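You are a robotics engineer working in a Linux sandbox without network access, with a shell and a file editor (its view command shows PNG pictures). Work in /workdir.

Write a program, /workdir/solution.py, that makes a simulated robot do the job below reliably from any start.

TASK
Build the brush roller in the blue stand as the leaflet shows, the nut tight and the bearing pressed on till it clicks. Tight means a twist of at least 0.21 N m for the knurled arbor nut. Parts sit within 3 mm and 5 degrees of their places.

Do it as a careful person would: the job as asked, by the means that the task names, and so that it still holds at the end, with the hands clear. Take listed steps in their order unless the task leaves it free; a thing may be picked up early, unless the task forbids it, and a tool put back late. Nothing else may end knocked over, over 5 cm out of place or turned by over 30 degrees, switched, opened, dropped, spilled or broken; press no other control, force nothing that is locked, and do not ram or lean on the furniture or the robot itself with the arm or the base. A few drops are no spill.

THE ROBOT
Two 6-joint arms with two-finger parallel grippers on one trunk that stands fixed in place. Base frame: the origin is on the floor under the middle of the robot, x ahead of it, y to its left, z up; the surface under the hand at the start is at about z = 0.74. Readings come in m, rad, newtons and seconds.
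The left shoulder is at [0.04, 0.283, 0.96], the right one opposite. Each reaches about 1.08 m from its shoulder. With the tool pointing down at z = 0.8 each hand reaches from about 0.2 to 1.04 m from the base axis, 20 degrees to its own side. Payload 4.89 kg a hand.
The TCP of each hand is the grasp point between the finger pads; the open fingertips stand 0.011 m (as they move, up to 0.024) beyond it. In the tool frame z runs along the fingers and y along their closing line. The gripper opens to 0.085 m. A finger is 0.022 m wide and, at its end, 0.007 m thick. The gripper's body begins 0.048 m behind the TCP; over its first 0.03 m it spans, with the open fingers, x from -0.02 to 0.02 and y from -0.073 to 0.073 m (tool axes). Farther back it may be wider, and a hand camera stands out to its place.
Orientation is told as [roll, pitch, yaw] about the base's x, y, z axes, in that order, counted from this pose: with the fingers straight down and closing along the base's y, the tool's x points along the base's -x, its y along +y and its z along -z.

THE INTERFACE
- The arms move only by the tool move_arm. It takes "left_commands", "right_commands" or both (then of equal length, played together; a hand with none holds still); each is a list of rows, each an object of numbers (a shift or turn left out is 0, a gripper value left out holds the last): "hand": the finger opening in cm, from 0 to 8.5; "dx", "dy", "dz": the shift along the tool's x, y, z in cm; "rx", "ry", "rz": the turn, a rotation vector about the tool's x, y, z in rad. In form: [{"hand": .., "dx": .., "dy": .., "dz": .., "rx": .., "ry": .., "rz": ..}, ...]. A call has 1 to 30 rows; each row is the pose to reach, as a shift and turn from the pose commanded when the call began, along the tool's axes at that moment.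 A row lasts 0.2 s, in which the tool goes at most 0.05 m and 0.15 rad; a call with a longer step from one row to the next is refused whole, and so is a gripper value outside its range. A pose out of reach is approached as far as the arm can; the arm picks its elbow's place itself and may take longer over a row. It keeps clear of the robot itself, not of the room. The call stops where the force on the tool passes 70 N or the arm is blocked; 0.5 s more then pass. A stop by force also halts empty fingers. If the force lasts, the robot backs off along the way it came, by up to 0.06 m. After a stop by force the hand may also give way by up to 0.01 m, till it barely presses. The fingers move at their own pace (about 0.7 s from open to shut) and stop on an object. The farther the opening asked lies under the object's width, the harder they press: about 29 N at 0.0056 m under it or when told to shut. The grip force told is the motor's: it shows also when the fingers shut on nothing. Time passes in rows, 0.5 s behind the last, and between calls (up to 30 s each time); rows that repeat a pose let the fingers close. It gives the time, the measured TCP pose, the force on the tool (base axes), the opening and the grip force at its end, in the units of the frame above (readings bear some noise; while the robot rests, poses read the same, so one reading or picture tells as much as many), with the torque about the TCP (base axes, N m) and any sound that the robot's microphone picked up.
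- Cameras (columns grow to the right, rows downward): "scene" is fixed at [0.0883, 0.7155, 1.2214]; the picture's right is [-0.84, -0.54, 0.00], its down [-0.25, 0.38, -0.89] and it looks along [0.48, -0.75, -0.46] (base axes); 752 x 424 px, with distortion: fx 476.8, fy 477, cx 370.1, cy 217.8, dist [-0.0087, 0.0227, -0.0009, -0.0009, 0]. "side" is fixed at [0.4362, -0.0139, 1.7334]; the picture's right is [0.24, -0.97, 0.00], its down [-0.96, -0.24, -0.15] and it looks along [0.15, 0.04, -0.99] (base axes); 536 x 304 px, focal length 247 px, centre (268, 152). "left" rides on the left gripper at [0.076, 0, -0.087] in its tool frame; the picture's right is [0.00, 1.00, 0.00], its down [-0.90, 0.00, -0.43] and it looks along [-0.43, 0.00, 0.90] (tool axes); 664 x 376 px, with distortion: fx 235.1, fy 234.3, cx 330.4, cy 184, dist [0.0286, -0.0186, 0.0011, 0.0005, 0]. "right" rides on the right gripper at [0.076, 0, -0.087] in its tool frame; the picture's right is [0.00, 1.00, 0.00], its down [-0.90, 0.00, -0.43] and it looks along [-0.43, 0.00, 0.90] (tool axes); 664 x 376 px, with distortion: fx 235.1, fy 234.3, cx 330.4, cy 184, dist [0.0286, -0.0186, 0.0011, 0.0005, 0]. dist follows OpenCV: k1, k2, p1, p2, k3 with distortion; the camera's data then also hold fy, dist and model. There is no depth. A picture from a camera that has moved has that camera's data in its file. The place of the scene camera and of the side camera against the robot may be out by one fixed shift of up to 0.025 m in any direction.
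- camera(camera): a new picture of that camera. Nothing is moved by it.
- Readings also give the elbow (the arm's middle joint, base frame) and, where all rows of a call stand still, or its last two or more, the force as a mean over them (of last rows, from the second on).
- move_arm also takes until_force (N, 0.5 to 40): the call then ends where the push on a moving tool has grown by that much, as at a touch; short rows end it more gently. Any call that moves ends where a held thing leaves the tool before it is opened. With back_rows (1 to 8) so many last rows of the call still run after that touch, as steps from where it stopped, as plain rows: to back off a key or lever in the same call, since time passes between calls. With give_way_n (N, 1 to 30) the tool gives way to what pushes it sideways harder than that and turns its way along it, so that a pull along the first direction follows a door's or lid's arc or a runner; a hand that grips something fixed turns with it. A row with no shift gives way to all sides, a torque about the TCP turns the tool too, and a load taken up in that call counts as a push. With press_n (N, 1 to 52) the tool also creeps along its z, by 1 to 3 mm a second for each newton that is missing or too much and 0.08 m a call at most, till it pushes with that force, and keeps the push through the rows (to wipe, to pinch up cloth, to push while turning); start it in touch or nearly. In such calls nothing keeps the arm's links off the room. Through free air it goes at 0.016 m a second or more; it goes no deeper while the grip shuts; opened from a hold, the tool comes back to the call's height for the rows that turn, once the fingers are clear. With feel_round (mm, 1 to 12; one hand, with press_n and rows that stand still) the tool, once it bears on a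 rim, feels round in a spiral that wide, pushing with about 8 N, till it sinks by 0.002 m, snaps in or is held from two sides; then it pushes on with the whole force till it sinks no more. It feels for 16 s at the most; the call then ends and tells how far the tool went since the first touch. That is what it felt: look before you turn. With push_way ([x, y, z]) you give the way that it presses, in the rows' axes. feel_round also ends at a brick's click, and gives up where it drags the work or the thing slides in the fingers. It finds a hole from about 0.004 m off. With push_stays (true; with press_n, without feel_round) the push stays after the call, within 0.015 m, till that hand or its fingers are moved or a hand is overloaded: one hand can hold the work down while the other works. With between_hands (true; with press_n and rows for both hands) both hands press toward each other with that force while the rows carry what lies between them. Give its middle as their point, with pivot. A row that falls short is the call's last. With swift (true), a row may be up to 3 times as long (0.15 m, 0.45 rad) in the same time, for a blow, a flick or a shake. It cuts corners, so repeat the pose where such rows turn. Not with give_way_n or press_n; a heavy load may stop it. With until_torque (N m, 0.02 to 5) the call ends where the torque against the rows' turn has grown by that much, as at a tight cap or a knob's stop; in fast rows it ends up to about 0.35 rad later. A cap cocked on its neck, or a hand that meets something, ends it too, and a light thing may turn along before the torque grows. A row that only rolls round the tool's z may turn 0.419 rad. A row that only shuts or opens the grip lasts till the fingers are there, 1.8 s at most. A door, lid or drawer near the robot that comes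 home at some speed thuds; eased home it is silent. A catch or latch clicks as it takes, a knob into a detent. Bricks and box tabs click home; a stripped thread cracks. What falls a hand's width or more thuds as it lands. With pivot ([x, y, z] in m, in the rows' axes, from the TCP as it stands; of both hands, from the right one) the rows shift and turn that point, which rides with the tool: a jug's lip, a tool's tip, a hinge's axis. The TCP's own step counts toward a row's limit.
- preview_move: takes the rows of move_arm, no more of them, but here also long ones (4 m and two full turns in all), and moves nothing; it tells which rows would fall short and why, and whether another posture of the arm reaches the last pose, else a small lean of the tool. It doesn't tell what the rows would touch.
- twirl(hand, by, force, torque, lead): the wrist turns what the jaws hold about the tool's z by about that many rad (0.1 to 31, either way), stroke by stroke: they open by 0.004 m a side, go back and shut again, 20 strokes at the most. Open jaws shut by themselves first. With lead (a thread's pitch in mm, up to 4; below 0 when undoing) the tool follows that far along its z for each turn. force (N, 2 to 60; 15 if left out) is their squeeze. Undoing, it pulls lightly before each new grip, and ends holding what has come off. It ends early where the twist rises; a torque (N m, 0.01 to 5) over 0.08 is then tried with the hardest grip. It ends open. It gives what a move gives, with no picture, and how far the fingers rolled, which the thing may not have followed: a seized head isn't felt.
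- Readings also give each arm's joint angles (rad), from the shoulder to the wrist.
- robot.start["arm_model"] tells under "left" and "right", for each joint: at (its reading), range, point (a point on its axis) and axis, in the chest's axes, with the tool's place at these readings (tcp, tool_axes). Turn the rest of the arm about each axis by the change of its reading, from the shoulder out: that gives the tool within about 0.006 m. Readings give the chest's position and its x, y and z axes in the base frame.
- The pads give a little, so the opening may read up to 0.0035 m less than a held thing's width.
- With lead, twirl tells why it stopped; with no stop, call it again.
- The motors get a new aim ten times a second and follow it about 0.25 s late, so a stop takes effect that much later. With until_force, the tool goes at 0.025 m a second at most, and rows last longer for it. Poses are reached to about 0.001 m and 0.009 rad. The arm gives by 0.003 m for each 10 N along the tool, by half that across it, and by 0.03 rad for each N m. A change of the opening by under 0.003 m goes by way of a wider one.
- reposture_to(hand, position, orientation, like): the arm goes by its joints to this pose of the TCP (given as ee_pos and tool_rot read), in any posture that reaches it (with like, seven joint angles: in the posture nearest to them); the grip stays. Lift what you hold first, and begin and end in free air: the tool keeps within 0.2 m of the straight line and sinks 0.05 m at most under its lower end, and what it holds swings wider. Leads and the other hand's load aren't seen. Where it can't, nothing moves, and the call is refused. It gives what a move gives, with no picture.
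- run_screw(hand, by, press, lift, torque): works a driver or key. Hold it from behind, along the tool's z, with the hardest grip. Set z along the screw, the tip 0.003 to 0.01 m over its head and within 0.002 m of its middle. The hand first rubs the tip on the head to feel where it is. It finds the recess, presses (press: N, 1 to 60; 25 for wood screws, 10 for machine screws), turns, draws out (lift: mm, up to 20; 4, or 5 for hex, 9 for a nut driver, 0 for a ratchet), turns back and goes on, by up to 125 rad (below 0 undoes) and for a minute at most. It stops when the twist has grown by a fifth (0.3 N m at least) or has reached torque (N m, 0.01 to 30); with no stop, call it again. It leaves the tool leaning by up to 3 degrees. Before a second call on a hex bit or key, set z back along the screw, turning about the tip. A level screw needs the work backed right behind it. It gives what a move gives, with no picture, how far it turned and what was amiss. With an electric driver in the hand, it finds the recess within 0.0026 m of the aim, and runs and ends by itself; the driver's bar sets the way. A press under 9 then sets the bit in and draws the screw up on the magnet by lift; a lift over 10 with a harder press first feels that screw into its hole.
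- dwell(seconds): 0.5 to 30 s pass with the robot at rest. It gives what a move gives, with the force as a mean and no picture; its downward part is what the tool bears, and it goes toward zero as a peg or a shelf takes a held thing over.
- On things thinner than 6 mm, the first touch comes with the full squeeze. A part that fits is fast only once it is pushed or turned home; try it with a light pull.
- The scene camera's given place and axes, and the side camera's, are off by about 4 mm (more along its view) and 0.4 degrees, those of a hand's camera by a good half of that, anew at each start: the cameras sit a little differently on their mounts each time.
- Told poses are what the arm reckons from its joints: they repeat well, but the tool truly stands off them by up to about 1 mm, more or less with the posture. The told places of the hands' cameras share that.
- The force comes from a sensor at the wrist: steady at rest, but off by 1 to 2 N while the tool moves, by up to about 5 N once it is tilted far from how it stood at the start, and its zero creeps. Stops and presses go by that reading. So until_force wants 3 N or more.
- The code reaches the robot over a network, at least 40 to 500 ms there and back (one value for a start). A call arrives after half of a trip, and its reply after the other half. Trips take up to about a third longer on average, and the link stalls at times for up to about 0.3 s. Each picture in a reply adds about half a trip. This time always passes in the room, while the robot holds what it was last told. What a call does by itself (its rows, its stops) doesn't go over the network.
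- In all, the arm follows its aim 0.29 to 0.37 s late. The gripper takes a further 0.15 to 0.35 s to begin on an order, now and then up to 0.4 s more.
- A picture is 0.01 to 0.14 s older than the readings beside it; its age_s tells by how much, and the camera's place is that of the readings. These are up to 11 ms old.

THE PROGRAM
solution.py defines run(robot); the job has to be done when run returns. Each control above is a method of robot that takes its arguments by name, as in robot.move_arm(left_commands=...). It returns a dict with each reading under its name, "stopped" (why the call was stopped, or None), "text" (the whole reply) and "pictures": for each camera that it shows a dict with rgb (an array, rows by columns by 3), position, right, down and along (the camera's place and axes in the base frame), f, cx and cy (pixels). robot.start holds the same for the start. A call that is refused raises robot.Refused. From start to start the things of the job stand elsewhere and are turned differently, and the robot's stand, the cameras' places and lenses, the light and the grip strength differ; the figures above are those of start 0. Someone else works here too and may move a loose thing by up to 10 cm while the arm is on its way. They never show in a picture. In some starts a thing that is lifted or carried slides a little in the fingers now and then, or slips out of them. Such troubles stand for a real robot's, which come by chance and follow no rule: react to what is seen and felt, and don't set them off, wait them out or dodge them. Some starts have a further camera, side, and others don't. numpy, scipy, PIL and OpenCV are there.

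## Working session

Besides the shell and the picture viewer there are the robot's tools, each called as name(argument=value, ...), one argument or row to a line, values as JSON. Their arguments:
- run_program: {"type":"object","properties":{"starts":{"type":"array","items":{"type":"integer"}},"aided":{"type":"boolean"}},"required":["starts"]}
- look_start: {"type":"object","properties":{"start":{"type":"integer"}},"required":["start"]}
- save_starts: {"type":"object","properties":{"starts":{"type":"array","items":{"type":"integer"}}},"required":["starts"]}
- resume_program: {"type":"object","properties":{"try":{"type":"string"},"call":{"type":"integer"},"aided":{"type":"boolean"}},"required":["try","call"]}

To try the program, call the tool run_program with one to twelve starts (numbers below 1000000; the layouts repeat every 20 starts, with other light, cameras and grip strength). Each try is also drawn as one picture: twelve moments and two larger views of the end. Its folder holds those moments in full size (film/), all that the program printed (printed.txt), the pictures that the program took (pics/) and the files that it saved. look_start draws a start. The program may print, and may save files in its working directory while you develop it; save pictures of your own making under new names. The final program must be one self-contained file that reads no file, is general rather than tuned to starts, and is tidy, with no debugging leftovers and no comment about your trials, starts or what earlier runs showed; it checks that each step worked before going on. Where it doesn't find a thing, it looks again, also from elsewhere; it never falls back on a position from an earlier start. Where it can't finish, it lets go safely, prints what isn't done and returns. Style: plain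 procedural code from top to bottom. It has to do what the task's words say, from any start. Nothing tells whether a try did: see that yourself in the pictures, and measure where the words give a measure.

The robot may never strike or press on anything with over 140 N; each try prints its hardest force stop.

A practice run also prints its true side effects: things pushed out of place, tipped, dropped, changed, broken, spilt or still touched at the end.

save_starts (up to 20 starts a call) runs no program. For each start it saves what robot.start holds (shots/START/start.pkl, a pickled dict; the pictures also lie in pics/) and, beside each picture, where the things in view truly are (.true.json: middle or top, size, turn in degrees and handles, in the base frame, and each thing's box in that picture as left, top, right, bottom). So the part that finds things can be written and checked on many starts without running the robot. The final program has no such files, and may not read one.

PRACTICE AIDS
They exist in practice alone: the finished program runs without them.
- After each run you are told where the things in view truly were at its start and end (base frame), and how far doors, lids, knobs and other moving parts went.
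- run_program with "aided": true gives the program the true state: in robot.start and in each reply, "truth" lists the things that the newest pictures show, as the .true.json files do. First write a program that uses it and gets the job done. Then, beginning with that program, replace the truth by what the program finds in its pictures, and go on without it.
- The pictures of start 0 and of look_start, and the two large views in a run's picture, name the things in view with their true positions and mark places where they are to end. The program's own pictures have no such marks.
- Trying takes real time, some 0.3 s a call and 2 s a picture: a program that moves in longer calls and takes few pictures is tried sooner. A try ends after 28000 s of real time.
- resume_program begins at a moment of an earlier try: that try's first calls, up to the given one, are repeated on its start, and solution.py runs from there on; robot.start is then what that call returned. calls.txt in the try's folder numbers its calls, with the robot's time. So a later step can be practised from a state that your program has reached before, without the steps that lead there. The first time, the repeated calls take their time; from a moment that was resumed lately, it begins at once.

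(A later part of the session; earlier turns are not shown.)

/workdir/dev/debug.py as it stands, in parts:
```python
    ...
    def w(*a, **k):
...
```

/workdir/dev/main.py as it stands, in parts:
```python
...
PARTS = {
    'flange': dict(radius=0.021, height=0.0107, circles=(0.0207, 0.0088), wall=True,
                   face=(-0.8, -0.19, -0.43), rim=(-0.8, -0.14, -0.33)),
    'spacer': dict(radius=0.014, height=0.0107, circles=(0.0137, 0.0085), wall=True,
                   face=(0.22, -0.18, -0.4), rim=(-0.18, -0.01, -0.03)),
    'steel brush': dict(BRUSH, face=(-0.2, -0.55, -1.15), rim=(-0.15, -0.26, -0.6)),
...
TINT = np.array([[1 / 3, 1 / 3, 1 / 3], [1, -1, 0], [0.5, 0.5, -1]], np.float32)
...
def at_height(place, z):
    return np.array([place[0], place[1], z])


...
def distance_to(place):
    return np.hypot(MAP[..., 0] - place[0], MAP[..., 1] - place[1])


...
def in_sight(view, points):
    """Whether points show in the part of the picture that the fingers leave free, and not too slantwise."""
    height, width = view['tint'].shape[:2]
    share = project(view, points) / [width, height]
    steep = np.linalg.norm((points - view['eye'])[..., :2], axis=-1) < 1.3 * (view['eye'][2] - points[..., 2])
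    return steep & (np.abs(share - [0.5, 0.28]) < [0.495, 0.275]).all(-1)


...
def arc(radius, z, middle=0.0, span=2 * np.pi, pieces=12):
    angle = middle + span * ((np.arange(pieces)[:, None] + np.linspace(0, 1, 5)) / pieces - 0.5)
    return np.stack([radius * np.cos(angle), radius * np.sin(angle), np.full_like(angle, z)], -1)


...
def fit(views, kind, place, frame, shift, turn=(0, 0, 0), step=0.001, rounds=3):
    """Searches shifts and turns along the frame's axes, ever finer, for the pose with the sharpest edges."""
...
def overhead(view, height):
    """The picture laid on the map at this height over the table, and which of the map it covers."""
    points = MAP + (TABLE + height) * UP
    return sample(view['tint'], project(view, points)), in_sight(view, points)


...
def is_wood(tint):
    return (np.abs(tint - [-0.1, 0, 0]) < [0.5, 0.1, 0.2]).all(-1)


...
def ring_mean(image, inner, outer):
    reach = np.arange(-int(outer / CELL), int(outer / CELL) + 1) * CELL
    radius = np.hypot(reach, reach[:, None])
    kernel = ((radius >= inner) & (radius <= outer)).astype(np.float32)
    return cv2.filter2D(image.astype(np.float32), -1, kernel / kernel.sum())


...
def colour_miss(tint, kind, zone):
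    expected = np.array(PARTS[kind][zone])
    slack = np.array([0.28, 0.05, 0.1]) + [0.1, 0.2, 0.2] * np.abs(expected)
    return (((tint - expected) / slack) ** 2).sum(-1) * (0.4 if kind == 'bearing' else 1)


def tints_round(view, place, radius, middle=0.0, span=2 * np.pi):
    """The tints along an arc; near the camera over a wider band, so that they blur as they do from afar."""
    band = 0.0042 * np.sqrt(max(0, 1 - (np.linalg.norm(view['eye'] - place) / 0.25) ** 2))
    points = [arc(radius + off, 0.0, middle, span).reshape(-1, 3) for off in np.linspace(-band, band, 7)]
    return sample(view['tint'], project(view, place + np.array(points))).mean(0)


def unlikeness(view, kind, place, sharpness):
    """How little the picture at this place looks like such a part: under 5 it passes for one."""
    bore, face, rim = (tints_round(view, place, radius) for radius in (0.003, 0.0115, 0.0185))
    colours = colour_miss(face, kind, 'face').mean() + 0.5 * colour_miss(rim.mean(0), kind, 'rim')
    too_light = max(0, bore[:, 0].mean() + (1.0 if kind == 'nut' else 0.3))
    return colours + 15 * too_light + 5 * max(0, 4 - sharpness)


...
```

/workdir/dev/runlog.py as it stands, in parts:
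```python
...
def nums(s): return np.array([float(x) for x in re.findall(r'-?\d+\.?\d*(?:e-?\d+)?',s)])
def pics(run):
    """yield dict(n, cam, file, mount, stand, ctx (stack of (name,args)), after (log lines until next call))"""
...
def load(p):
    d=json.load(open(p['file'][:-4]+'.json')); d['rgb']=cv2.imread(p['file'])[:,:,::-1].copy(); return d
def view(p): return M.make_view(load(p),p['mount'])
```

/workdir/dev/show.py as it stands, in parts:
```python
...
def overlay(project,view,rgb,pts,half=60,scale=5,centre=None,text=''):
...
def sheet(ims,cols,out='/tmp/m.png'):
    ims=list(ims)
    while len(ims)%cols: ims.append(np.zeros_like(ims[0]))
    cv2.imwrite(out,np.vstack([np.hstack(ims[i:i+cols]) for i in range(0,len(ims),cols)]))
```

```bash
cd /workdir && grep -n "set_arbor" -A100 runs/028_start118/log.txt | cut -c1-200 | head -110
```

```text
59:  58.3  set_arbor ()
60-  58.3    grip_arbor (left [667.  258.7 748. ])
61-  58.3      confirm_arbor ([667.  258.7 748. ])
62-  65.1        #39 move_ l [599.6  99.7 985. ] [   0.     0.1 -150.5] F [ 0.2  0.3 -0.1] Tz -0.02 w 85.2 0.1  
63-  67.3        #40 move_ l [599.6  99.6 984.9] [ 0.  -0.1  0. ] F [0.6 0.1 0.3] Tz -0.01 w 85.2 0.0  
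64-  69.1        #41 move_ l [666.5 259.  984.6] [-0.3  0.   0.2] F [0.7 0.  0.2] Tz 0.01 w 85.2 0.0  
65-  69.1        #42 PIC left
66-  69.1        fit ((.) arbor) -> ([667.  260.3 748. ] R[0. 0. 0.] 3.582)
67-  69.1      confirm_arbor -> [667.  260.3 748. ]
68-  71.0      #43 move_ l [666.5 259.  984.6] [-0.2  0.   0.2] F [0.6 0.  0.2] Tz -0.01 w 45.2 0.0  
69-  72.2      #44 move_ l [666.7 260.3 964.8] [-0.2  0.   0.2] F [0.3 0.7 0.3] Tz 0.01 w 45.2 0.2  
70-  76.0      #45 move_ l [667.1 260.4 894.7] [-0.2  0.   0.2] F [0.6 0.3 0.7] Tz 0.0 w 45.2 0.2 {'until_force': 6} 
71-  76.0      #46 PIC left
72-  76.0      fit ((.) arbor) -> ([667.8 260.2 750.1] R[0. 0. 0.] 4.496)
73-  77.6      #47 move_ l [668.  259.6 897.2] [-0.2  0.   0.2] F [0.6 0.2 0.1] Tz 0.0 w 45.2 0.1  
74-  79.2      #48 move_ l [668.4 260.3 897. ] [-0.2  0.   0.2] F [0.3 0.3 0.3] Tz 0.0 w 15.6 30.7  
75-  81.5      #49 move_ l [668.  260.7 966.9] [-0.2  0.   0.2] F [ 0.6  0.  -2.5] Tz -0.01 w 15.6 30.7  
76-  81.5    grip_arbor -> True
77-  81.5    seat_arbor (left)
78-  82.9      #50 move_ l [668.  260.5 962.1] [-0.2  0.  -0.3] F [ 0.4 -0.2 -1.7] Tz 0.0 w 15.6 30.9  
79-  86.9      #51 move_ l [659.3  99.8 961.8] [-0.3  0.  -0.3] F [ 0.4  0.4 -1.9] Tz 0.01 w 15.6 30.8  
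80-  86.9      #52 PIC left
81-  86.9      fit ((.) stand) -> ([599.1  99.7 740. ] R[0.  0.  0.2] 4.15)
82-  86.9      fit ((.) arbor) -> ([661.9 100.1 813.1] R[-0.1 -0.  -0.5] 4.512)
83-  86.9      fit ((.) arbor) -> ([659.2 100.1 812.8] R[-0.1  1.  -0.5] 4.585)
84-  86.9      sink_arbor (left ([ -2.6   1.1 148.7] R[-179.8   -0.  -179.8]) [599.1  99.7 740. ])
85-  89.1        #53 move_ l [596.5  99.3 943.8] [0.  0.3 0.3] F [ 0.6  0.1 -2. ] Tz 0.0 w 15.6 31.0  
86-  90.9        #54 move_ l [596.7  99.2 938.9] [0.  0.3 0.3] F [ 0.7  0.4 -2.2] Tz -0.01 w 15.6 31.5 {'until_force': 4} stopped in row 6 (left hand): the force on the tool changed by as much as was 
87-  92.5        #55 move_ l [596.9  99.4 938.8] [-0.3 -0.2  0.3] F [0.7 0.  4.1] Tz 0.0 w 15.6 30.5 {'press_n': 6} 
88-  94.1        #56 move_ l [596.3  99.2 938.6] [-0.3 -0.4 -3.4] F [1.4 0.  3. ] Tz 0.0 w 15.6 30.8 {'press_n': 6} 
89-  95.7        #57 move_ l [596.   99.4 938.6] [-0.3  0.2 -7.3] F [ 1.4 -0.6  2.9] Tz 0.02 w 15.6 30.8 {'press_n': 6} 
90-  97.4        #58 move_ l [596.2  99.5 938.9] [ -0.4   0.2 -11. ] F [ 0.  -0.4  3. ] Tz 0.0 w 15.6 30.8 {'press_n': 6} 
91-  99.0        #59 move_ l [596.9 100.1 938.7] [ -0.3   0.  -14.8] F [-0.3 -1.3  3.3] Tz 0.01 w 15.6 30.4 {'press_n': 6} 
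92- 100.6        #60 move_ l [596.3 100.5 938.8] [ -0.2  -0.2 -18.5] F [ 0.2 -0.4  3.8] Tz 0.01 w 15.6 30.9 {'press_n': 6} 
93- 102.2        #61 move_ l [596.8 100.1 938.8] [ -0.2   0.2 -22.1] F [ 0.8 -0.3  5. ] Tz 0.0 w 15.6 30.7 {'press_n': 6} 
94- 103.8        #62 move_ l [595.7 100.6 938.8] [ -0.3  -0.4 -25.9] F [ 1.2 -0.4  3.8] Tz 0.0 w 15.6 30.9 {'press_n': 6} 
95- 105.4        #63 move_ l [596.8 100.3 938.7] [ -0.3   0.  -29.5] F [-0.2 -1.   3. ] Tz -0.01 w 15.6 30.6 {'press_n': 6} 
96- 107.0        #64 move_ l [596.5 101.1 938.8] [ -0.2  -0.2 -33. ] F [-0.4 -1.6  3.2] Tz 0.0 w 15.6 30.8 {'press_n': 6} 
97- 108.6        #65 move_ l [597.  100.7 938.8] [ -0.1   0.4 -37.2] F [ 0.2 -1.5  3.3] Tz 0.01 w 15.6 30.9 {'press_n': 6} 
98- 110.2        #66 move_ l [597.4 101.5 938.7] [ -0.5   0.  -40.7] F [ 0.1 -1.1  3.2] Tz 0.0 w 15.6 30.7 {'press_n': 6} 
99- 111.8        #67 move_ l [596.3 101.6 938.6] [ -0.1  -0.2 -44.6] F [ 0.4 -1.3  3.4] Tz 0.0 w 15.6 30.6 {'press_n': 6} 
100- 113.4        #68 move_ l [597.4 100.8 938.6] [ -0.2   0.3 -47.9] F [0.3 0.1 3.3] Tz -0.02 w 15.6 31.5 {'press_n': 6} 
101- 115.1        #69 move_ l [597.  101.6 938.7] [ -0.3   0.2 -52.1] F [ 0.5 -0.9  5.4] Tz 0.0 w 15.6 30.8 {'press_n': 6} 
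102- 116.7        #70 move_ l [597.  101.7 938.7] [ -0.2   0.  -55.5] F [-0.2 -0.2  3.8] Tz 0.0 w 15.6 30.4 {'press_n': 6} 
103- 118.3        #71 move_ l [597.2 101.8 938.7] [ -0.3  -0.1 -59.5] F [-0.3 -0.9  3.6] Tz 0.01 w 15.6 30.2 {'press_n': 6} 
104- 119.9        #72 move_ l [597.5 101.5 938.7] [ -0.1   0.  -63.1] F [-0.5 -0.8  3.6] Tz 0.01 w 15.6 31.1 {'press_n': 6} 
105- 121.5        #73 move_ l [597.9 102.  938.7] [ -0.3  -0.2 -66.7] F [-0.2 -0.3  3.5] Tz 0.01 w 15.6 30.7 {'press_n': 6} 
106- 123.1        #74 move_ l [597.8 101.8 938.7] [ -0.3   0.3 -70.6] F [0.3 0.  3.7] Tz -0.01 w 15.6 31.0 {'press_n': 6} 
107- 124.7        #75 move_ l [598.  102.8 938.5] [ -0.3  -0.1 -74.2] F [-0.7 -0.5  3.7] Tz 0.01 w 15.6 31.1 {'press_n': 6} 
108- 126.3        #76 move_ l [597.9 101.8 938.8] [ -0.1   0.1 -77.8] F [ 0.  -0.5  3.2] Tz 0.01 w 15.6 30.2 {'press_n': 6} 
109- 128.0        #77 move_ l [598.3 102.2 938.7] [ -0.2   0.  -81.6] F [ 0.  -0.8  3.6] Tz 0.03 w 15.6 30.7 {'press_n': 6} 
110- 129.6        #78 move_ l [598.4 102.7 938.8] [ -0.3   0.  -85.8] F [ 0.  -0.3  3.7] Tz 0.0 w 15.6 30.8 {'press_n': 6} 
111- 131.2        #79 move_ l [598.7 102.5 938.8] [ -0.4   0.  -88.9] F [0.5 0.2 3.7] Tz -0.02 w 15.6 30.4 {'press_n': 6} 
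112- 132.8        #80 move_ l [598.1 102.3 938.9] [  0.    0.1 -93.1] F [-1.1 -0.2  4.1] Tz 0.0 w 15.6 30.6 {'press_n': 6} 
113- 134.4        #81 move_ l [599.2 102.5 938.6] [ -0.3  -0.1 -96.3] F [-0.4 -0.6  3.6] Tz 0.0 w 15.6 30.9 {'press_n': 6} 
114- 136.0        #82 move_ l [600.2 102.2 935.2] [   0.1    0.4 -100.4] F [ 1.2 -0.2 -1.5] Tz -0.02 w 15.6 30.6 {'press_n': 6} 
115- 136.0      sink_arbor -> False
116- 139.8      #83 move_ l [600.2 102.3 962.7] [-0.3  0.2 -0.5] F [ 0.2  0.  -2.1] Tz -0.02 w 16.0 31.1  
117- 142.0      #84 move_ l [660.1 100.5 963. ] [-0.3  0.3  0.1] F [ 0.1  0.1 -1.6] Tz -0.01 w 16.0 30.6  
118- 142.0      #85 PIC left
119- 142.0      fit ((.) stand) -> ([599.   99.6 740. ] R[0.  0.  0.2] 4.043)
120- 142.0      fit ((.) arbor) -> ([660.6 100.3 813.3] R[-0.1  0.3 -0.1] 4.619)
121- 142.0      fit ((.) arbor) -> ([660.2 100.3 813.3] R[-0.1  0.4 -0.1] 4.624)
122- 142.0      sink_arbor (left ([ -1.3   0.5 149.7] R[-179.8   -0.  -179.8]) [599.   99.6 740. ])
123- 144.2        #86 move_ l [597.7  99.3 944.6] [-0.2  0.3  0.1] F [ 0.3  0.  -1.6] Tz 0.01 w 16.0 30.8  
124- 146.3        #87 move_ l [597.2  99.8 936.5] [-0.3  0.2  0.1] F [ 0.1 -0.2 -1.4] Tz 0.01 w 16.0 31.1 {'until_force': 4} stopped in row 7 (left hand): the force on the tool changed by as much as w
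125- 147.9        #88 move_ l [598.2  99.6 936.6] [-0.1  0.2  0.1] F [-0.3  0.3  2.8] Tz 0.04 w 16.0 31.1 {'press_n': 6} 
126- 149.5        #89 move_ l [597.2 100.  936.9] [-0.4 -0.3 -3.1] F [ 0.4 -0.2  4. ] Tz 0.06 w 16.0 30.9 {'press_n': 6} 
127- 151.2        #90 move_ l [598.1  99.3 937.4] [ 0.   0.1 -7.5] F [-0.2  0.3  3.6] Tz 0.04 w 16.0 31.3 {'press_n': 6} 
128- 152.7        #91 move_ l [597.2  99.9 937.5] [ -0.2  -0.5 -10.6] F [ 0.5 -0.1  4. ] Tz 0.05 w 16.0 30.9 {'press_n': 6} 
129- 154.3        #92 move_ l [598.4 100.1 938.1] [ -0.3   0.1 -14.9] F [0.5 0.7 3.4] Tz 0.03 w 16.0 31.2 {'press_n': 6} 
130- 156.0        #93 move_ l [598.  100.2 938.3] [ -0.2   0.  -18.6] F [0.2 0.1 3.2] Tz 0.0 w 16.0 30.7 {'press_n': 6} 
131- 157.6        #94 move_ l [598.2 100.1 938.5] [ -0.2   0.1 -22.1] F [0.1 0.3 3.1] Tz 0.03 w 16.0 30.5 {'press_n': 6} 
132- 159.2        #95 move_ l [597.7 100.5 938.6] [ -0.2   0.  -25.8] F [0.7 0.7 3.4] Tz 0.0 w 16.0 31.2 {'press_n': 6} 
133- 160.8        #96 move_ l [597.6 100.2 938.7] [ -0.1   0.  -29.4] F [0.6 1.3 3.1] Tz 0.0 w 16.0 31.1 {'press_n': 6} 
134- 162.4        #97 move_ l [597.9 100.7 938.8] [ -0.3   0.  -33.1] F [0.5 1.  3.7] Tz 0.03 w 16.0 30.4 {'press_n': 6} 
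135- 164.0        #98 move_ l [597.9 100.7 938.8] [ -0.2   0.1 -37.2] F [0.1 0.1 3.4] Tz 0.02 w 16.0 31.1 {'press_n': 6} 
136- 165.6        #99 move_ l [598.5 100.1 938.6] [ -0.2   0.2 -40.9] F [1.  2.3 3.7] Tz 0.02 w 16.0 30.4 {'press_n': 6} 
137- 167.2        #100 move_ l [597.8 101.3 938.8] [ -0.3  -0.4 -44.5] F [0.7 1.1 3.7] Tz -0.01 w 16.0 30.9 {'press_n': 6} 
138- 168.8        #101 move_ l [598.3 100.1 938.8] [ -0.1   0.2 -48.1] F [0.8 1.1 3.4] Tz 0.0 w 16.0 30.6 {'press_n': 6} 
139- 170.4        #102 move_ l [598.6 100.4 938.7] [ -0.2   0.1 -51.6] F [0.8 1.2 3.5] Tz 0.02 w 16.0 30.7 {'press_n': 6} 
140- 172.0        #103 move_ l [598.4 100.7 938.2] [ -0.2   0.  -55.7] F [1.5 1.2 3.4] Tz 0.02 w 16.0 30.8 {'press_n': 6} 
141- 173.6        #104 move_ l [598.6 100.8 938.1] [ -0.2  -0.1 -59.5] F [1.6 1.8 3.6] Tz 0.01 w 16.0 30.3 {'press_n': 6} 
142- 175.2        #105 move_ l [598.4 100.9 938. ] [ -0.2  -0.2 -63.1] F [1.8 1.7 3.7] Tz 0.02 w 16.0 30.7 {'press_n': 6} 
143- 176.8        #106 move_ l [598.5 100.8 937.8] [ -0.2  -0.1 -66.7] F [2.4 0.8 3. ] Tz -0.01 w 16.0 30.9 {'press_n': 6} 
144- 178.4        #107 move_ l [598.7 100.7 937.8] [ -0.2   0.  -70.7] F [1.5 0.6 5.4] Tz -0.03 w 16.0 31.1 {'press_n': 6} 
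145- 180.0        #108 move_ l [598.4 100.5 937.5] [ -0.1   0.1 -74.3] F [1.9 0.3 3.2] Tz -0.02 w 16.0 30.9 {'press_n': 6} 
146- 181.7        #109 move_ l [598.9 101.5 937.2] [ -0.3  -0.3 -77.9] F [1.6 0.4 3. ] Tz 0.0 w 16.0 30.7 {'press_n': 6} 
147- 183.3        #110 move_ l [599.1 100.8 936.5] [ -0.3   0.1 -81.6] F [1.3 0.1 3.7] Tz -0.02 w 16.0 31.1 {'press_n': 6} 
148- 184.9        #111 move_ l [599.4 100.8 932.7] [ -0.3   0.1 -85.7] F [ 1.4 -0.3 -1.3] Tz 0.01 w 16.0 31.2 {'press_n': 6} 
149- 188.7        #112 move_ l [599.  100.9 913.4] [ -0.1   0.1 -85.7] F [ 2.8 -0.3 -0.9] Tz 0.01 w 16.0 30.7 {'press_n': 8} 
150- 188.7      sink_arbor -> True
151- 190.5      #113 move_ l [598.8 100.9 912.9] [ -0.8   0.  -85.7] F [0.4 0.2 0.6] Tz 0.02 w 50.4 0.0  
152- 191.9      #114 move_ l [598.7 101.  984.7] [ -0.8   0.  -85.7] F [ 0.  -0.3  0.3] Tz 0.0 w 50.4 0.1  
153- 193.5      #115 move_ l [598.7 100.8 984.6] [-0.1  0.6  0.4] F [ 0.4 -0.4  0.1] Tz 0.01 w 50.4 0.0  
154- 194.7      #116 move_ l [599.8  99.8 984.9] [ 0.   0.2 -0.1] F [-0.2 -0.2  0.3] Tz -0.01 w 50.4 0.1  
155- 194.7      #117 PIC left
156- 194.7      fit ((.) arbor) -> ([599.9  99.5 758. ] R[0. 0. 0.] 3.688)
157- 194.7      fit ((.) arbor) -> ([597.7  99.9 790. ] R[0. 0. 0.] 2.242)
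158- 194.7    seat_arbor -> True
159- 194.7  put_on (flange 0.798)
```

```bash
cd /workdir && cat > dev/t_n116.py <<'E'
import sys; sys.path.insert(0,'dev')
import runlog as R, main as M, numpy as np, cv2, show as S
np.set_printoptions(precision=2,suppress=True,linewidth=200)
ims=[]
for p in R.pics('028_start116'):
    v=R.view(p)
    for place in ([.713,-.207,.754],[.466,-.450,.754]):
        place=np.array(place)
        if (place[0]>.5)!=(p['n']<300): continue
        if not M.in_sight(v,place+M.arc(.02,0)).all(): continue
        pl,_,s=M.fit([v],'nut',place,M.LEVEL,(.006,.006,0),rounds=2)
        b,f,r=(M.tints_round(v,pl,x) for x in (.003,.0115,.0185))
        tint,seen=M.overhead(v,.014)
        cell=np.unravel_index(M.distance_to(pl).argmin(),seen.shape)
        print(p['n'],p['cam'],pl*1000,'s %.1f'%s,b.mean((0,1)) if b.ndim>2 else b.mean(0),f.mean(0),r.mean(0),'unl %.1f'%M.unlikeness(v,'nut',pl,s),'wood %.2f face %.1f bore %.2f'%(M.ring_mean(M.is_wood(tint),.034,.042)[cell],M.ring_mean(np.minimum(M.colour_miss(tint,'nut','face'),20),.01,.013)[cell],M.ring_mean(tint[...,0],0,.005)[cell]))
        ims.append(S.overlay(M.project,v,R.load(p)['rgb'],pl+M.arc(.0163,0),half=28,scale=4,text=str(p['n'])))
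S.sheet(ims,6)
E
python3 dev/t_n116.py
```

```text
5 right [ 714.67 -205.    754.  ] s 3.1 [-1.6   0.01  0.1 ] [-0.21 -0.02  0.07] [-0.18 -0.01  0.02] unl 5.4 wood 1.00 face 0.5 bore -1.62
12 left [ 713.67 -206.67  754.  ] s 4.4 [-1.39  0.17  0.64] [-0.11 -0.02  0.07] [-0.28  0.04  0.16] unl 0.6 wood 1.00 face 0.7 bore -1.39
16 right [ 714.67 -204.    754.  ] s 3.7 [-1.33  0.12  0.54] [-0.16 -0.02  0.09] [-0.29  0.03  0.13] unl 1.8 wood 1.00 face 0.5 bore -1.32
30 left [ 713.33 -207.33  754.  ] s 4.4 [-1.38  0.12  0.49] [-0.1  -0.02  0.07] [-0.31  0.03  0.16] unl 0.6 wood 1.00 face 0.5 bore -1.32
36 left [ 711.67 -205.67  754.  ] s 5.9 [-1.51  0.16  0.57] [ 0.13 -0.02  0.07] [-0.34  0.04  0.18] unl 0.8 wood 1.00 face 0.6 bore -1.50
42 left [ 713.   -207.67  754.  ] s 4.4 [-1.38  0.16  0.61] [-0.1  -0.02  0.07] [-0.26  0.03  0.15] unl 0.5 wood 1.00 face 0.6 bore -1.42
52 left [ 712.67 -207.    754.  ] s 4.7 [-1.39  0.11  0.41] [-0.06 -0.02  0.08] [-0.31  0.04  0.16] unl 0.4 wood 1.00 face 0.7 bore -1.39
64 left [ 713.33 -207.    754.  ] s 4.2 [-1.27  0.12  0.47] [-0.14 -0.02  0.09] [-0.31  0.03  0.15] unl 0.4 wood 1.00 face 0.5 bore -1.23
66 left [ 712.67 -207.    754.  ] s 5.3 [-1.47  0.19  0.63] [ 0.08 -0.02  0.07] [-0.31  0.05  0.19] unl 0.7 wood 1.00 face 0.6 bore -1.46
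77 left [ 713.33 -207.    754.  ] s 4.3 [-1.38  0.12  0.45] [-0.09 -0.02  0.08] [-0.33  0.04  0.16] unl 0.2 wood 1.00 face 0.3 bore -1.32
84 left [ 713.   -207.67  754.  ] s 4.2 [-1.37  0.15  0.62] [-0.15 -0.02  0.07] [-0.29  0.03  0.15] unl 0.3 wood 1.00 face 0.8 bore -1.37
96 right [ 713.   -208.33  754.  ] s 3.9 [-1.4   0.12  0.51] [-0.11 -0.01  0.1 ] [-0.3   0.03  0.13] unl 0.6 wood 1.00 face 0.4 bore -1.41
103 right [ 712.67 -208.    754.  ] s 3.8 [-1.36  0.14  0.61] [-0.16 -0.02  0.08] [-0.28  0.03  0.13] unl 1.4 wood 1.00 face 0.5 bore -1.33
115 left [ 713.33 -207.    754.  ] s 4.8 [-1.3   0.09  0.38] [-0.08 -0.02  0.08] [-0.33  0.03  0.16] unl 0.3 wood 1.00 face 0.3 bore -1.25
122 left [ 713.33 -207.    754.  ] s 4.4 [-1.36  0.15  0.59] [-0.12 -0.02  0.07] [-0.31  0.03  0.15] unl 0.3 wood 1.00 face 0.4 bore -1.28
124 left [ 713.   -207.33  754.  ] s 6.1 [-1.67  0.17  0.51] [ 0.23 -0.02  0.07] [-0.37  0.05  0.18] unl 1.5 wood 1.00 face 1.5 bore -1.64
135 left [ 713.   -207.33  754.  ] s 4.5 [-1.39  0.13  0.44] [-0.09 -0.02  0.08] [-0.31  0.03  0.16] unl 0.2 wood 1.00 face 0.5 bore -1.41
142 left [ 713.   -207.67  754.  ] s 4.3 [-1.37  0.15  0.62] [-0.13 -0.02  0.07] [-0.31  0.04  0.16] unl 0.4 wood 1.00 face 0.9 bore -1.36
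153 left [ 713.   -207.33  754.  ] s 4.5 [-1.46  0.14  0.52] [-0.09 -0.02  0.08] [-0.32  0.04  0.16] unl 0.2 wood 1.00 face 0.6 bore -1.46
160 left [ 713.   -207.33  754.  ] s 4.3 [-1.33  0.13  0.57] [-0.11 -0.03  0.06] [-0.31  0.03  0.15] unl 0.5 wood 1.00 face 0.7 bore -1.31
163 right [ 712.33 -208.    754.  ] s 3.2 [-1.68 -0.02 -0.03] [-0.19 -0.03  0.06] [-0.22 -0.    0.01] unl 5.0 wood 1.00 face 0.2 bore -1.71
166 right [ 712.33 -207.33  754.  ] s 3.0 [-1.56  0.02 -0.01] [-0.17 -0.01  0.08] [-0.15  0.    0.02] unl 6.0 wood 1.00 face 0.3 bore -1.61
168 right [ 712.33 -207.67  754.  ] s 3.3 [-1.68  0.07  0.08] [-0.18  0.01  0.1 ] [-0.11  0.01  0.03] unl 5.3 wood 1.00 face 0.7 bore -1.69
172 right [ 713. -208.  754.] s 4.2 [-1.4   0.11  0.44] [-0.11 -0.01  0.09] [-0.31  0.03  0.14] unl 0.2 wood 1.00 face 0.4 bore -1.41
179 right [ 712.67 -207.67  754.  ] s 3.8 [-1.31  0.12  0.58] [-0.16 -0.02  0.08] [-0.29  0.02  0.13] unl 1.4 wood 1.00 face 0.6 bore -1.27
204 left [ 713.67 -207.    754.  ] s 4.5 [-1.36  0.1   0.39] [-0.09 -0.02  0.07] [-0.34  0.04  0.16] unl 0.2 wood 1.00 face 0.3 bore -1.33
210 left [ 713.33 -207.67  754.  ] s 4.3 [-1.4   0.16  0.63] [-0.16 -0.02  0.08] [-0.32  0.04  0.15] unl 0.3 wood 1.00 face 0.4 bore -1.36
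213 right [ 711.33 -207.33  754.  ] s 3.1 [-1.6   0.01  0.07] [-0.21 -0.02  0.07] [-0.21 -0.    0.02] unl 5.2 wood 1.00 face 0.4 bore -1.57
217 right [ 711.33 -208.33  754.  ] s 3.1 [-1.6   0.02  0.1 ] [-0.23 -0.02  0.08] [-0.2  -0.01  0.01] unl 5.6 wood 1.00 face 0.4 bore -1.54
225 right [ 711.67 -207.67  754.  ] s 4.5 [-1.62  0.17  0.7 ] [-0.02 -0.02  0.06] [-0.31  0.03  0.17] unl 0.2 wood 1.00 face 0.2 bore -1.54
227 right [ 712.33 -208.33  754.  ] s 4.6 [-1.48  0.06  0.2 ] [ 0.02 -0.01  0.08] [-0.33  0.02  0.12] unl 0.4 wood 1.00 face 0.4 bore -1.50
234 left [ 712.67 -206.67  754.  ] s 4.6 [-1.37  0.18  0.69] [-0.05 -0.02  0.08] [-0.27  0.04  0.16] unl 0.4 wood 1.00 face 0.6 bore -1.42
239 right [ 711.67 -207.67  754.  ] s 3.1 [-1.58 -0.02  0.03] [-0.23 -0.02  0.08] [-0.22 -0.    0.02] unl 5.2 wood 1.00 face 0.4 bore -1.58
245 right [ 711.   -207.67  754.  ] s 3.5 [-1.6   0.08  0.47] [-0.17 -0.02  0.07] [-0.25  0.01  0.08] unl 3.0 wood 1.00 face 0.6 bore -1.49
248 left [ 713.67 -207.33  754.  ] s 4.3 [-1.31  0.16  0.61] [-0.14 -0.02  0.07] [-0.31  0.03  0.16] unl 0.3 wood 1.00 face 0.4 bore -1.28
255 right [ 711.67 -207.33  754.  ] s 3.2 [-1.57  0.    0.06] [-0.21 -0.02  0.08] [-0.21 -0.    0.01] unl 5.1 wood 1.00 face 0.4 bore -1.58
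257 right [ 712.   -207.67  754.  ] s 3.6 [-1.66  0.01  0.1 ] [-0.15 -0.02  0.07] [-0.26  0.    0.05] unl 2.7 wood 1.00 face 0.2 bore -1.65
259 right [ 712.33 -207.67  754.  ] s 3.9 [-1.98 -0.   -0.06] [-0.05 -0.02  0.08] [-0.26  0.01  0.04] unl 1.0 wood 1.00 face 0.2 bore -1.95
261 right [ 712.33 -208.33  754.  ] s 3.9 [-1.82  0.03 -0.03] [-0.05 -0.04  0.04] [-0.28  0.01  0.05] unl 0.8 wood 1.00 face 0.1 bore -1.80
263 right [ 712.   -207.67  754.  ] s 3.4 [-1.58  0.02  0.13] [-0.2  -0.02  0.08] [-0.25  0.    0.04] unl 3.8 wood 1.00 face 0.4 bore -1.56
285 right [ 715.   -205.67  754.  ] s 1.1 [ 0.02 -0.    0.01] [ 0.02 -0.    0.01] [ 0.01 -0.    0.  ] unl 31.9 wood 1.00 face 0.7 bore 0.02
```

View /tmp/m.png

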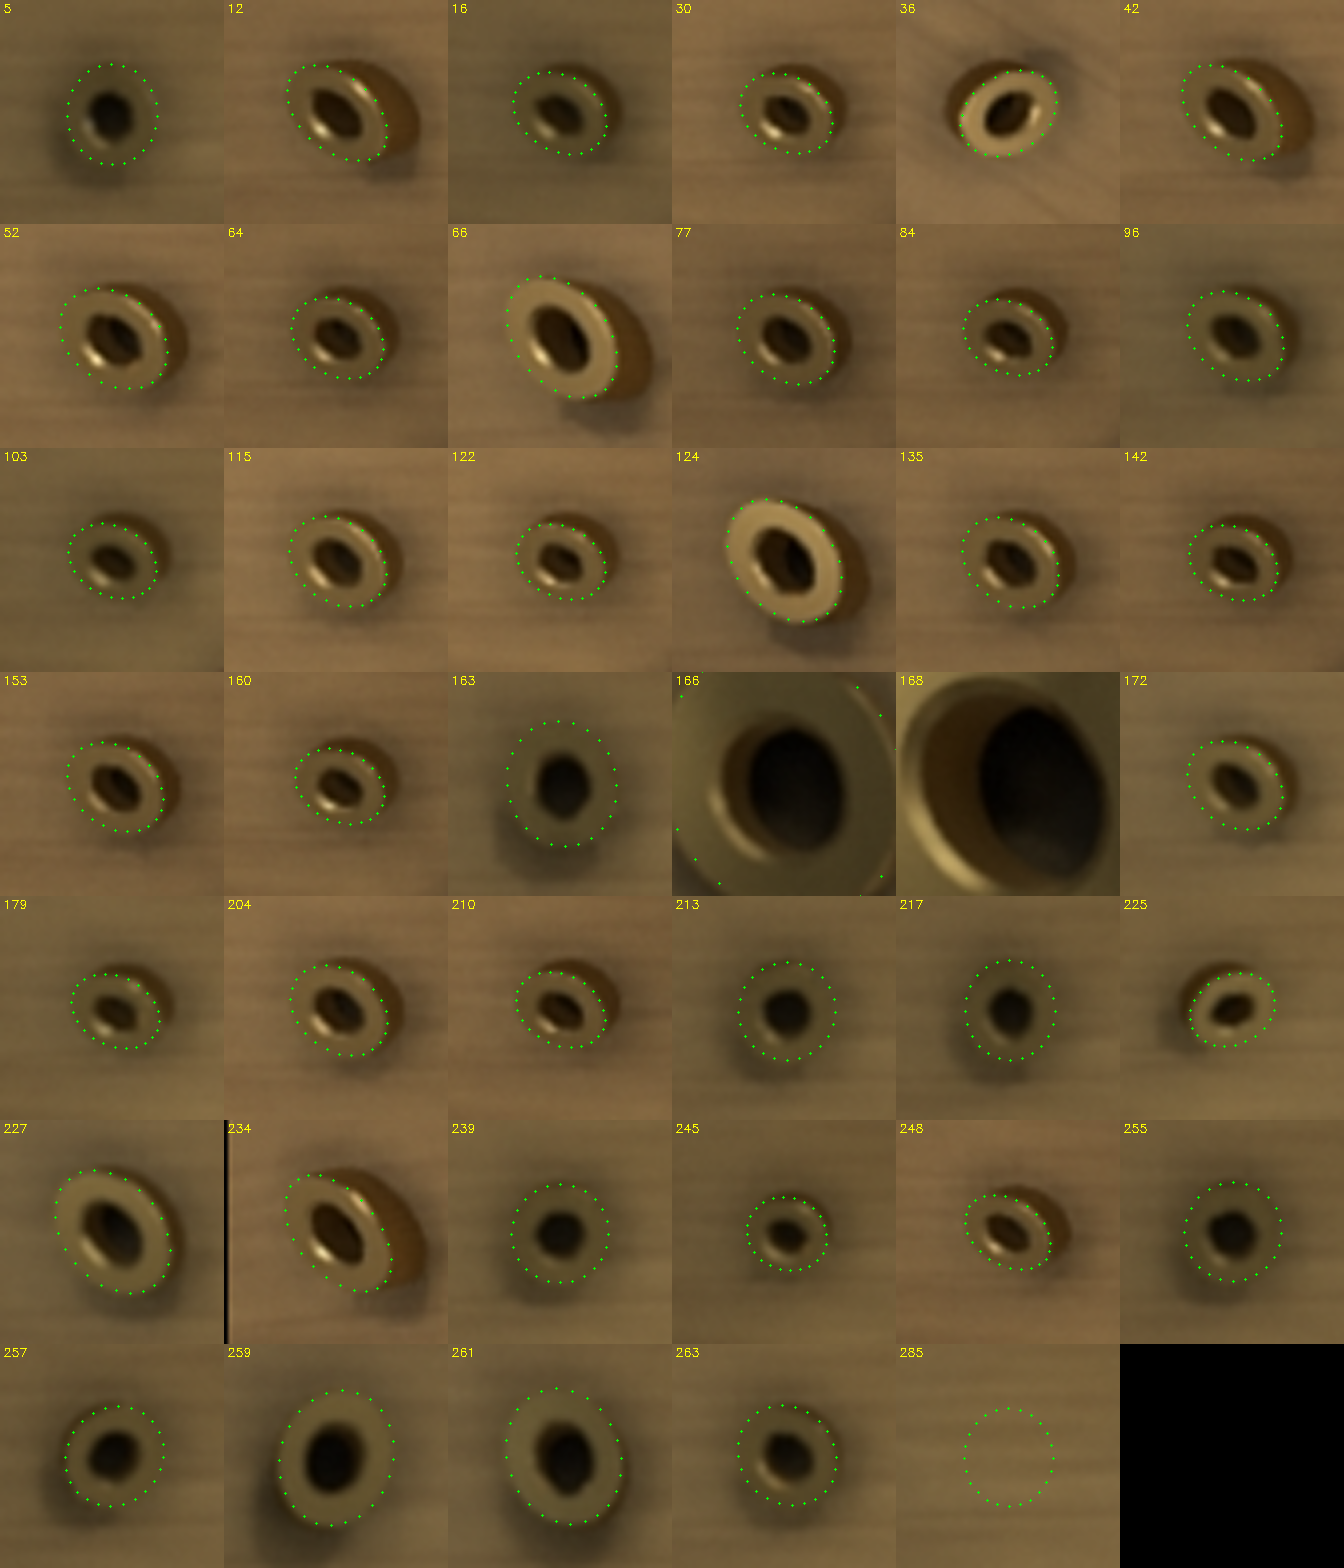

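```bash
cd /workdir && python3 - <<'E'
import glob,re,collections,numpy as np
S=collections.defaultdict(list)
for f in sorted(glob.glob('runs/0*/log.txt')):
    run=f.split('/')[1]
    if int(run[:3])<15: continue
    L=open(f).read().split('\n')
    for i,l in enumerate(L[:-3]):
        m=re.search(r'fit \(\(\.\) (\w[\w ]*)\) -> .* (\d+\.?\d*)\)$',l)
        if m:
            k,s=m[1],float(m[2])
            if k=='arbor' and 'confirm_arbor -> [' in L[i+1]: S['confirm'].append((s,run))
            elif k=='arbor' and 'confirm_arbor' not in L[i+1] and ('move_' in L[i+1] and 'PIC' in L[i-1] or 'TRUTH' in L[i-1] and 'move_' in L[i+1]): S['grip'].append((s,run))
            elif k=='arbor' and 'seat_arbor -> True' in L[i+2]: S['seated'].append((s,run))
        m=re.search(r'unlikeness \((\w[\w ]*) \[.*-> (\S+)$',l)
        if m: S['unl '+m[1]].append((-float(m[2]),run))
        m=re.search(r'grip_part \(\w+ ([a-z ]+)\[.*\](\d+\.\d)\)',l)
        if m: S['confirm '+m[1]].append((-float(m[2]),run))
        m=re.search(r'fit_mount.* (\d+\.?\d*)\)$',l)
        if m: S['mount'].append((-float(m[1]),run))
for k,v in S.items():
    v.sort(); print(k,len(v),'median',v[len(v)//2][0],[(abs(a),b[:3]+b[9:]) for a,b in v[:12]])
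E
```

```text
mount 232 median -0.194 [(0.2862, '01981'), (0.2785, '02781'), (0.2752, '02781'), (0.2605, '02677'), (0.2598, '02169'), (0.2557, '02664'), (0.2539, '028121'), (0.2497, '02784'), (0.2464, '01663'), (0.2396, '01543'), (0.2355, '02787'), (0.2307, '01988')]
confirm flange 210 median -0.7 [(4.7, '02786'), (3.5, '028123'), (3.4, '02262'), (3.4, '02269'), (3.2, '02782'), (3.2, '028123'), (3.1, '02782'), (3.1, '028123'), (3.0, '01982'), (3.0, '02165'), (3.0, '02670'), (2.9, '01776')]
unl flange 406 median -3.578 [(41.32, '028123'), (40.58, '02171'), (9.956, '02786'), (9.79, '02786'), (8.803, '01779'), (7.915, '02787'), (7.755, '01541'), (7.714, '02166'), (7.676, '02772'), (7.663, '02786'), (7.641, '02670'), (7.558, '02782')]
confirm steel brush 103 median -0.5 [(1.3, '01990'), (1.2, '01982'), (1.2, '02782'), (1.0, '01542'), (1.0, '02265'), (1.0, '028116'), (1.0, '028120'), (0.9, '01542'), (0.9, '01786'), (0.9, '01791'), (0.9, '01985'), (0.9, '02266')]
unl steel brush 198 median -0.7409 [(11.23, '02677'), (10.97, '02677'), (4.818, '01988'), (4.719, '02677'), (4.633, '02677'), (4.555, '02780'), (4.348, '02788'), (4.281, '02781'), (4.068, '02660'), (3.908, '028116'), (3.636, '02260'), (3.558, '02780')]
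confirm spacer 213 median -0.2 [(4.4, '02263'), (4.2, '02263'), (4.1, '02661'), (4.0, '02263'), (4.0, '02661'), (4.0, '02661'), (1.7, '02780'), (1.6, '02780'), (1.5, '02780'), (0.5, '02781'), (0.4, '01980'), (0.4, '02780')]
unl spacer 406 median -0.3619 [(18.56, '02661'), (18.26, '02661'), (18.07, '02661'), (13.97, '02780'), (13.68, '02780'), (13.07, '02780'), (11.34, '02661'), (11.33, '02661'), (11.02, '02661'), (3.1, '02785'), (2.756, '02780'), (2.365, '02780')]
confirm brass brush 109 median -1.8 [(3.9, '02678'), (3.7, '02678'), (3.4, '028119'), (3.2, '01778'), (3.2, '01789'), (3.1, '028117'), (3.1, '028118'), (3.1, '028122'), (3.0, '01998'), (3.0, '02271'), (3.0, '02780'), (2.8, '01990')]
unl brass brush 207 median -1.654 [(10.27, '02672'), (10.26, '02672'), (10.16, '02261'), (9.828, '02261'), (8.523, '02672'), (8.408, '02269'), (7.612, '02270'), (7.523, '02672'), (3.564, '028119'), (3.184, '01990'), (3.126, '02269'), (3.085, '02270')]
confirm nylon brush 93 median -2.1 [(4.5, '02782'), (4.5, '02782'), (4.0, '01988'), (3.8, '01982'), (3.6, '01990'), (3.6, '028122'), (3.5, '02269'), (3.4, '01542'), (3.4, '02673'), (3.4, '02678'), (3.2, '01773'), (3.1, '01543')]
unl nylon brush 180 median -1.686 [(10.62, '02677'), (10.52, '02787'), (9.809, '02676'), (9.739, '02676'), (5.885, '02660'), (5.795, '028123'), (5.636, '02660'), (5.19, '02673'), (4.956, '02676'), (4.859, '02676'), (4.755, '02787'), (4.406, '01981')]
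confirm nut 101 median -1.9 [(4.7, '02269'), (4.7, '02660'), (4.7, '028116'), (4.5, '01981'), (4.4, '01777'), (4.4, '02661'), (4.3, '02664'), (4.1, '01776'), (4.1, '02677'), (4.0, '02780'), (3.9, '02676'), (3.9, '02764')]
unl nut 196 median -1.104 [(5.192, '02788'), (3.727, '02788'), (3.61, '02469'), (3.443, '02269'), (3.211, '02782'), (3.193, '02764'), (2.877, '01985'), (2.871, '01778'), (2.865, '02660'), (2.824, '028116'), (2.798, '028116'), (2.747, '02764')]
confirm bearing 94 median -2.2 [(4.4, '02362'), (4.1, '02268'), (3.9, '02783'), (3.8, '01550'), (3.6, '01990'), (3.5, '02783'), (3.4, '02673'), (3.3, '02262'), (3.3, '028122'), (3.2, '01773'), (3.2, '01982'), (3.2, '02675')]
unl bearing 183 median -0.4261 [(21.94, '02671'), (2.916, '02469'), (1.954, '01981'), (1.546, '01789'), (1.498, '02783'), (1.306, '02788'), (1.281, '02788'), (1.277, '02675'), (1.273, '028121'), (1.223, '02788'), (1.212, '01990'), (1.191, '01540')]
confirm 170 median 3.462 [(2.449, '02071'), (2.542, '02071'), (2.591, '02071'), (2.615, '02071'), (2.617, '02060'), (2.708, '02068'), (2.747, '02064'), (2.756, '02164'), (2.847, '028123'), (2.9, '02165'), (2.919, '02787'), (2.962, '02787')]
grip 91 median 4.242 [(3.118, '028123'), (3.378, '02164'), (3.386, '02782'), (3.459, '02787'), (3.499, '02065'), (3.713, '02265'), (3.728, '02067'), (3.734, '02062'), (3.772, '028116'), (3.827, '02063'), (3.855, '02165'), (3.863, '02062')]
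seated 61 median 3.445 [(2.913, '028123'), (2.973, '02780'), (2.996, '02782'), (3.081, '02268'), (3.083, '02164'), (3.115, '02661'), (3.157, '02787'), (3.176, '02781'), (3.221, '02784'), (3.247, '02783'), (3.261, '02265'), (3.276, '02264')]
```

```bash
cd /workdir && cat > dev/t_expo.py <<'E'
import sys; sys.path.insert(0,'dev')
import runlog as R, main as M, numpy as np, cv2, glob, re
from multiprocessing import Pool
def usual(rgb):
    rgb=cv2.GaussianBlur(rgb.astype(np.float32),(0,0),.6)
    tint = np.log(rgb + 4) @ M.TINT.T
    woody = (np.abs(tint[..., 1] - 0.23) < 0.15) & (np.abs(tint[..., 2] - 0.5) < 0.25)
    woody[int(0.55 * len(rgb)):] = False
    return np.exp(np.median(tint[woody] if woody.any() else tint[0], 0)[0]), woody.mean()/.55
def one(run):
    out=[]
    for p in R.pics(run):
        a=[x for x in p['after'] if not x.startswith('TRUTH')]
        if not a or not p['ctx']: continue
        m=re.search(r'fit \(\(\.\) (\w[\w ]*)\) -> .* (\d+\.?\d*)\)$',a[0])
        if not m: continue
        key=p['ctx'][-1].split()[0]+' '+m[1]
        if key.startswith('confirm') and not any('confirm_arbor -> [' in x for x in a): continue
        out.append((key,run,float(m[2]),*usual(R.load(p)['rgb'])))
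    return out
runs=[r.split('/')[-1] for r in sorted(glob.glob('runs/0*')) if glob.glob(r+'/log.txt') and r[5:8] in('017','019','022','028')]
with Pool(2) as pool: res=sum(pool.map(one,runs),[])
for k in sorted({r[0] for r in res}):
    v=np.array([r[2:] for r in res if r[0]==k])
    if len(v)<10: continue
    s,b=np.log(v[:,0]),np.log(v[:,1])
    n=v[:,0]*(95/v[:,1])**.5
    print('%-26s n %3d  bright %3.0f %3.0f %3.0f woodshare min %.2f slope %.2f  raw min/med %.2f %.2f sd %.3f  norm min/med %.2f %.2f sd %.3f'%(k,len(v),*np.percentile(v[:,1],[0,50,100]),v[:,2].min(),np.polyfit(b,s,1)[0],v[:,0].min(),np.median(v[:,0]),s.std(),n.min(),np.median(n),np.log(n).std()))
E
time python3 dev/t_expo.py
```

```text
confirm_arbor arbor        n  52  bright  84 115 148 woodshare min 0.85 slope 0.32  raw min/med 2.85 3.50 sd 0.063  norm min/med 2.78 3.17 sd 0.056
grip_arbor arbor           n  28  bright  80 113 137 woodshare min 0.79 slope 0.51  raw min/med 3.12 4.22 sd 0.090  norm min/med 3.39 3.89 sd 0.068
grip_part bearing          n  38  bright  63  93 124 woodshare min 0.63 slope 0.39  raw min/med 4.47 5.79 sd 0.096  norm min/med 4.87 5.59 sd 0.076
grip_part brass brush      n  66  bright  62  95 119 woodshare min 0.70 slope 0.16  raw min/med 3.28 5.37 sd 0.145  norm min/med 3.04 5.35 sd 0.151
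grip_part flange           n 111  bright  67 112 159 woodshare min 0.47 slope 0.38  raw min/med 0.89 3.32 sd 0.215  norm min/med 0.93 3.16 sd 0.206
grip_part nut              n  48  bright  73  93 121 woodshare min 0.73 slope 0.32  raw min/med 3.57 4.40 sd 0.073  norm min/med 3.71 4.42 sd 0.065
grip_part nylon brush      n  53  bright  76  96 146 woodshare min 0.87 slope 0.38  raw min/med 1.04 4.41 sd 0.219  norm min/med 1.04 4.42 sd 0.212
grip_part spacer           n 117  bright  74 113 156 woodshare min 0.55 slope 0.25  raw min/med 1.04 5.36 sd 0.164  norm min/med 0.96 4.88 sd 0.165
grip_part steel brush      n  59  bright  76  95 124 woodshare min 0.48 slope 0.60  raw min/med 1.14 4.22 sd 0.189  norm min/med 1.19 4.24 sd 0.179
line_up tip                n 197  bright  80 105 143 woodshare min 0.87 slope 0.10  raw min/med 3.02 4.62 sd 0.109  norm min/med 2.78 4.39 sd 0.117
seat_arbor arbor           n  24  bright  79 106 151 woodshare min 0.88 slope 0.35  raw min/med 2.91 3.52 sd 0.061  norm min/med 2.97 3.26 sd 0.045
seat_arbor stand           n  26  bright  82 104 132 woodshare min 0.84 slope 0.32  raw min/med 3.44 4.13 sd 0.056  norm min/med 3.57 3.90 sd 0.047
shows_on_arbor tip         n 256  bright  81 107 140 woodshare min 0.89 slope 0.24  raw min/med 3.35 4.46 sd 0.091  norm min/med 3.54 4.24 sd 0.092
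real	0m10.675s
user	0m16.648s
sys	0m2.055s
```

```bash
cd /workdir && cat > dev/t_phantom.py <<'E'
import sys; sys.path.insert(0,'dev')
import runlog as R, main as M, numpy as np, cv2, glob, re, show as S
from multiprocessing import Pool
def one(run):
    out=[]
    L=open(f'runs/{run}/log.txt').read().split('\n')
    for p in R.pics(run):
        if not p['ctx'] or not p['ctx'][-1].startswith('fetch'): continue
        kind=p['ctx'][-1][7:-1]
        if kind not in M.PARTS: continue
        i=next(i for i,l in enumerate(L) if f"#{p['n']} PIC" in l)
        m=re.search(r'move_ \w \[([^\]]*)\]',L[i-1])
        if not m: continue
        if any('grip_part (' in l for l in L[i:i+14]) and not any('survey' in l or 'PIC' in l for l in L[i+1:i+1+next(k for k,l in enumerate(L[i:i+14]) if 'grip_part (' in l)]): continue
        place=M.at_height(R.nums(m[1])/1000-[.015,0,0],M.TABLE+M.PARTS[kind]['height'])
        v=R.view(p)
        pl,_,s=M.fit([v],kind,place,M.LEVEL,(.008,.008,0),rounds=2)
        u=M.unlikeness(v,kind,pl,s)
        out.append((run,p['n'],kind,pl,s,u,S.overlay(M.project,v,R.load(p)['rgb'],pl+M.arc(M.PARTS[kind]['radius'],0),half=45,scale=2,text='%s %s %.1f'%(run[:3]+'/'+run[9:],kind[:6],u))))
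    return out
runs=[r.split('/')[-1] for r in sorted(glob.glob('runs/0*')) if glob.glob(r+'/log.txt') and int(r[5:8])>=15]
with Pool(2) as pool: res=sum(pool.map(one,runs),[])
res.sort(key=lambda r:r[5])
for r in res: print(r[0],r[1],r[2],(r[3]*1000).round(),'%.1f %.1f'%r[4:6])
S.sheet([r[-1] for r in res],8)
E
time python3 dev/t_phantom.py
```

```text
027_start72 332 brass brush [470. 451. 761.] 8.5 1.6
027_start72 394 brass brush [468. 451. 761.] 8.4 1.7
027_start85 245 flange [730. 109. 751.] 3.8 2.3
027_start64 331 nut [ 469. -449.  754.] 3.2 5.0
028_start116 255 nut [ 712. -208.  754.] 3.2 5.1
027_start86 282 flange [667.  89. 751.] 3.1 5.1
028_start116 239 nut [ 712. -208.  754.] 3.1 5.2
028_start116 213 nut [ 712. -207.  754.] 3.1 5.2
027_start64 343 nut [ 468. -450.  754.] 3.1 5.5
026_start72 284 flange [606. -28. 751.] 3.1 5.5
026_start73 217 flange [701.  59. 751.] 3.0 5.7
026_start60 237 nut [ 565. -218.  754.] 3.0 5.7
028_start116 281 nut [ 466. -450.  754.] 3.0 5.8
026_start73 249 flange [700.  58. 751.] 3.0 6.2
026_start76 484 bearing [674.  74. 750.] 4.8 9.2
026_start77 554 nut [579. 103. 754.] 4.2 11.8
026_start77 646 nut [579. 102. 754.] 4.6 13.2
027_start72 266 brass brush [476. 452. 761.] 3.6 15.2
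026_start73 233 flange [712.  52. 751.] 2.2 16.3
026_start71 441 bearing [ 507. -237.  750.] 1.3 20.4
019_start82 167 bearing [ 519. -116.  750.] 1.1 21.2
026_start75 413 bearing [511. -68. 750.] 1.1 21.5
019_start81 226 spacer [763. 205. 751.] 1.7 26.2
015_start44 112 spacer [707. 307. 751.] 1.3 28.4
022_start66 152 spacer [758. 261. 751.] 1.2 29.1
027_start86 205 spacer [705. 169. 751.] 1.4 29.3
017_start87 128 spacer [820. 299. 751.] 1.2 29.6
026_start77 787 nut [ 476. -439.  754.] 1.0 32.0
017_start72 129 brass brush [ 794. -132.  761.] 1.6 35.9
028_start119 229 flange [497. 486. 751.] 1.4 38.4
021_start71 149 flange [704. -27. 751.] 1.6 38.8
017_start89 128 brass brush [502.  90. 761.] 1.4 38.9
026_start70 146 brass brush [ 619. -184.  761.] 1.2 39.6
026_start74 91 flange [578. 249. 751.] 1.4 39.7
019_start81 112 flange [494. 190. 751.] 1.0 40.1
022_start70 72 flange [541. 108. 751.] 1.2 40.5
028_start123 72 flange [456. 172. 751.] 1.0 40.6
021_start66 158 flange [506. -19. 751.] 1.1 40.9
027_start87 242 flange [606. 376. 751.] 1.1 41.2
019_start96 172 brass brush [792.  30. 761.] 1.2 41.3
027_start88 148 brass brush [ 648. -185.  761.] 1.0 41.4
017_start77 183 nylon brush [745. -30. 761.] 1.5 46.1
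017_start76 182 nylon brush [ 793. -161.  761.] 1.3 47.2
026_start73 112 steel brush [829. -70. 761.] 1.3 48.9
019_start85 91 steel brush [844. -64. 761.] 1.5 49.0
027_start83 91 steel brush [ 648. -210.  761.] 1.4 49.1
028_start113 91 steel brush [824. -56. 761.] 1.3 49.5
022_start62 221 nylon brush [ 616. -251.  761.] 1.1 49.6
real	0m2.715s
user	0m4.454s
sys	0m0.252s
```

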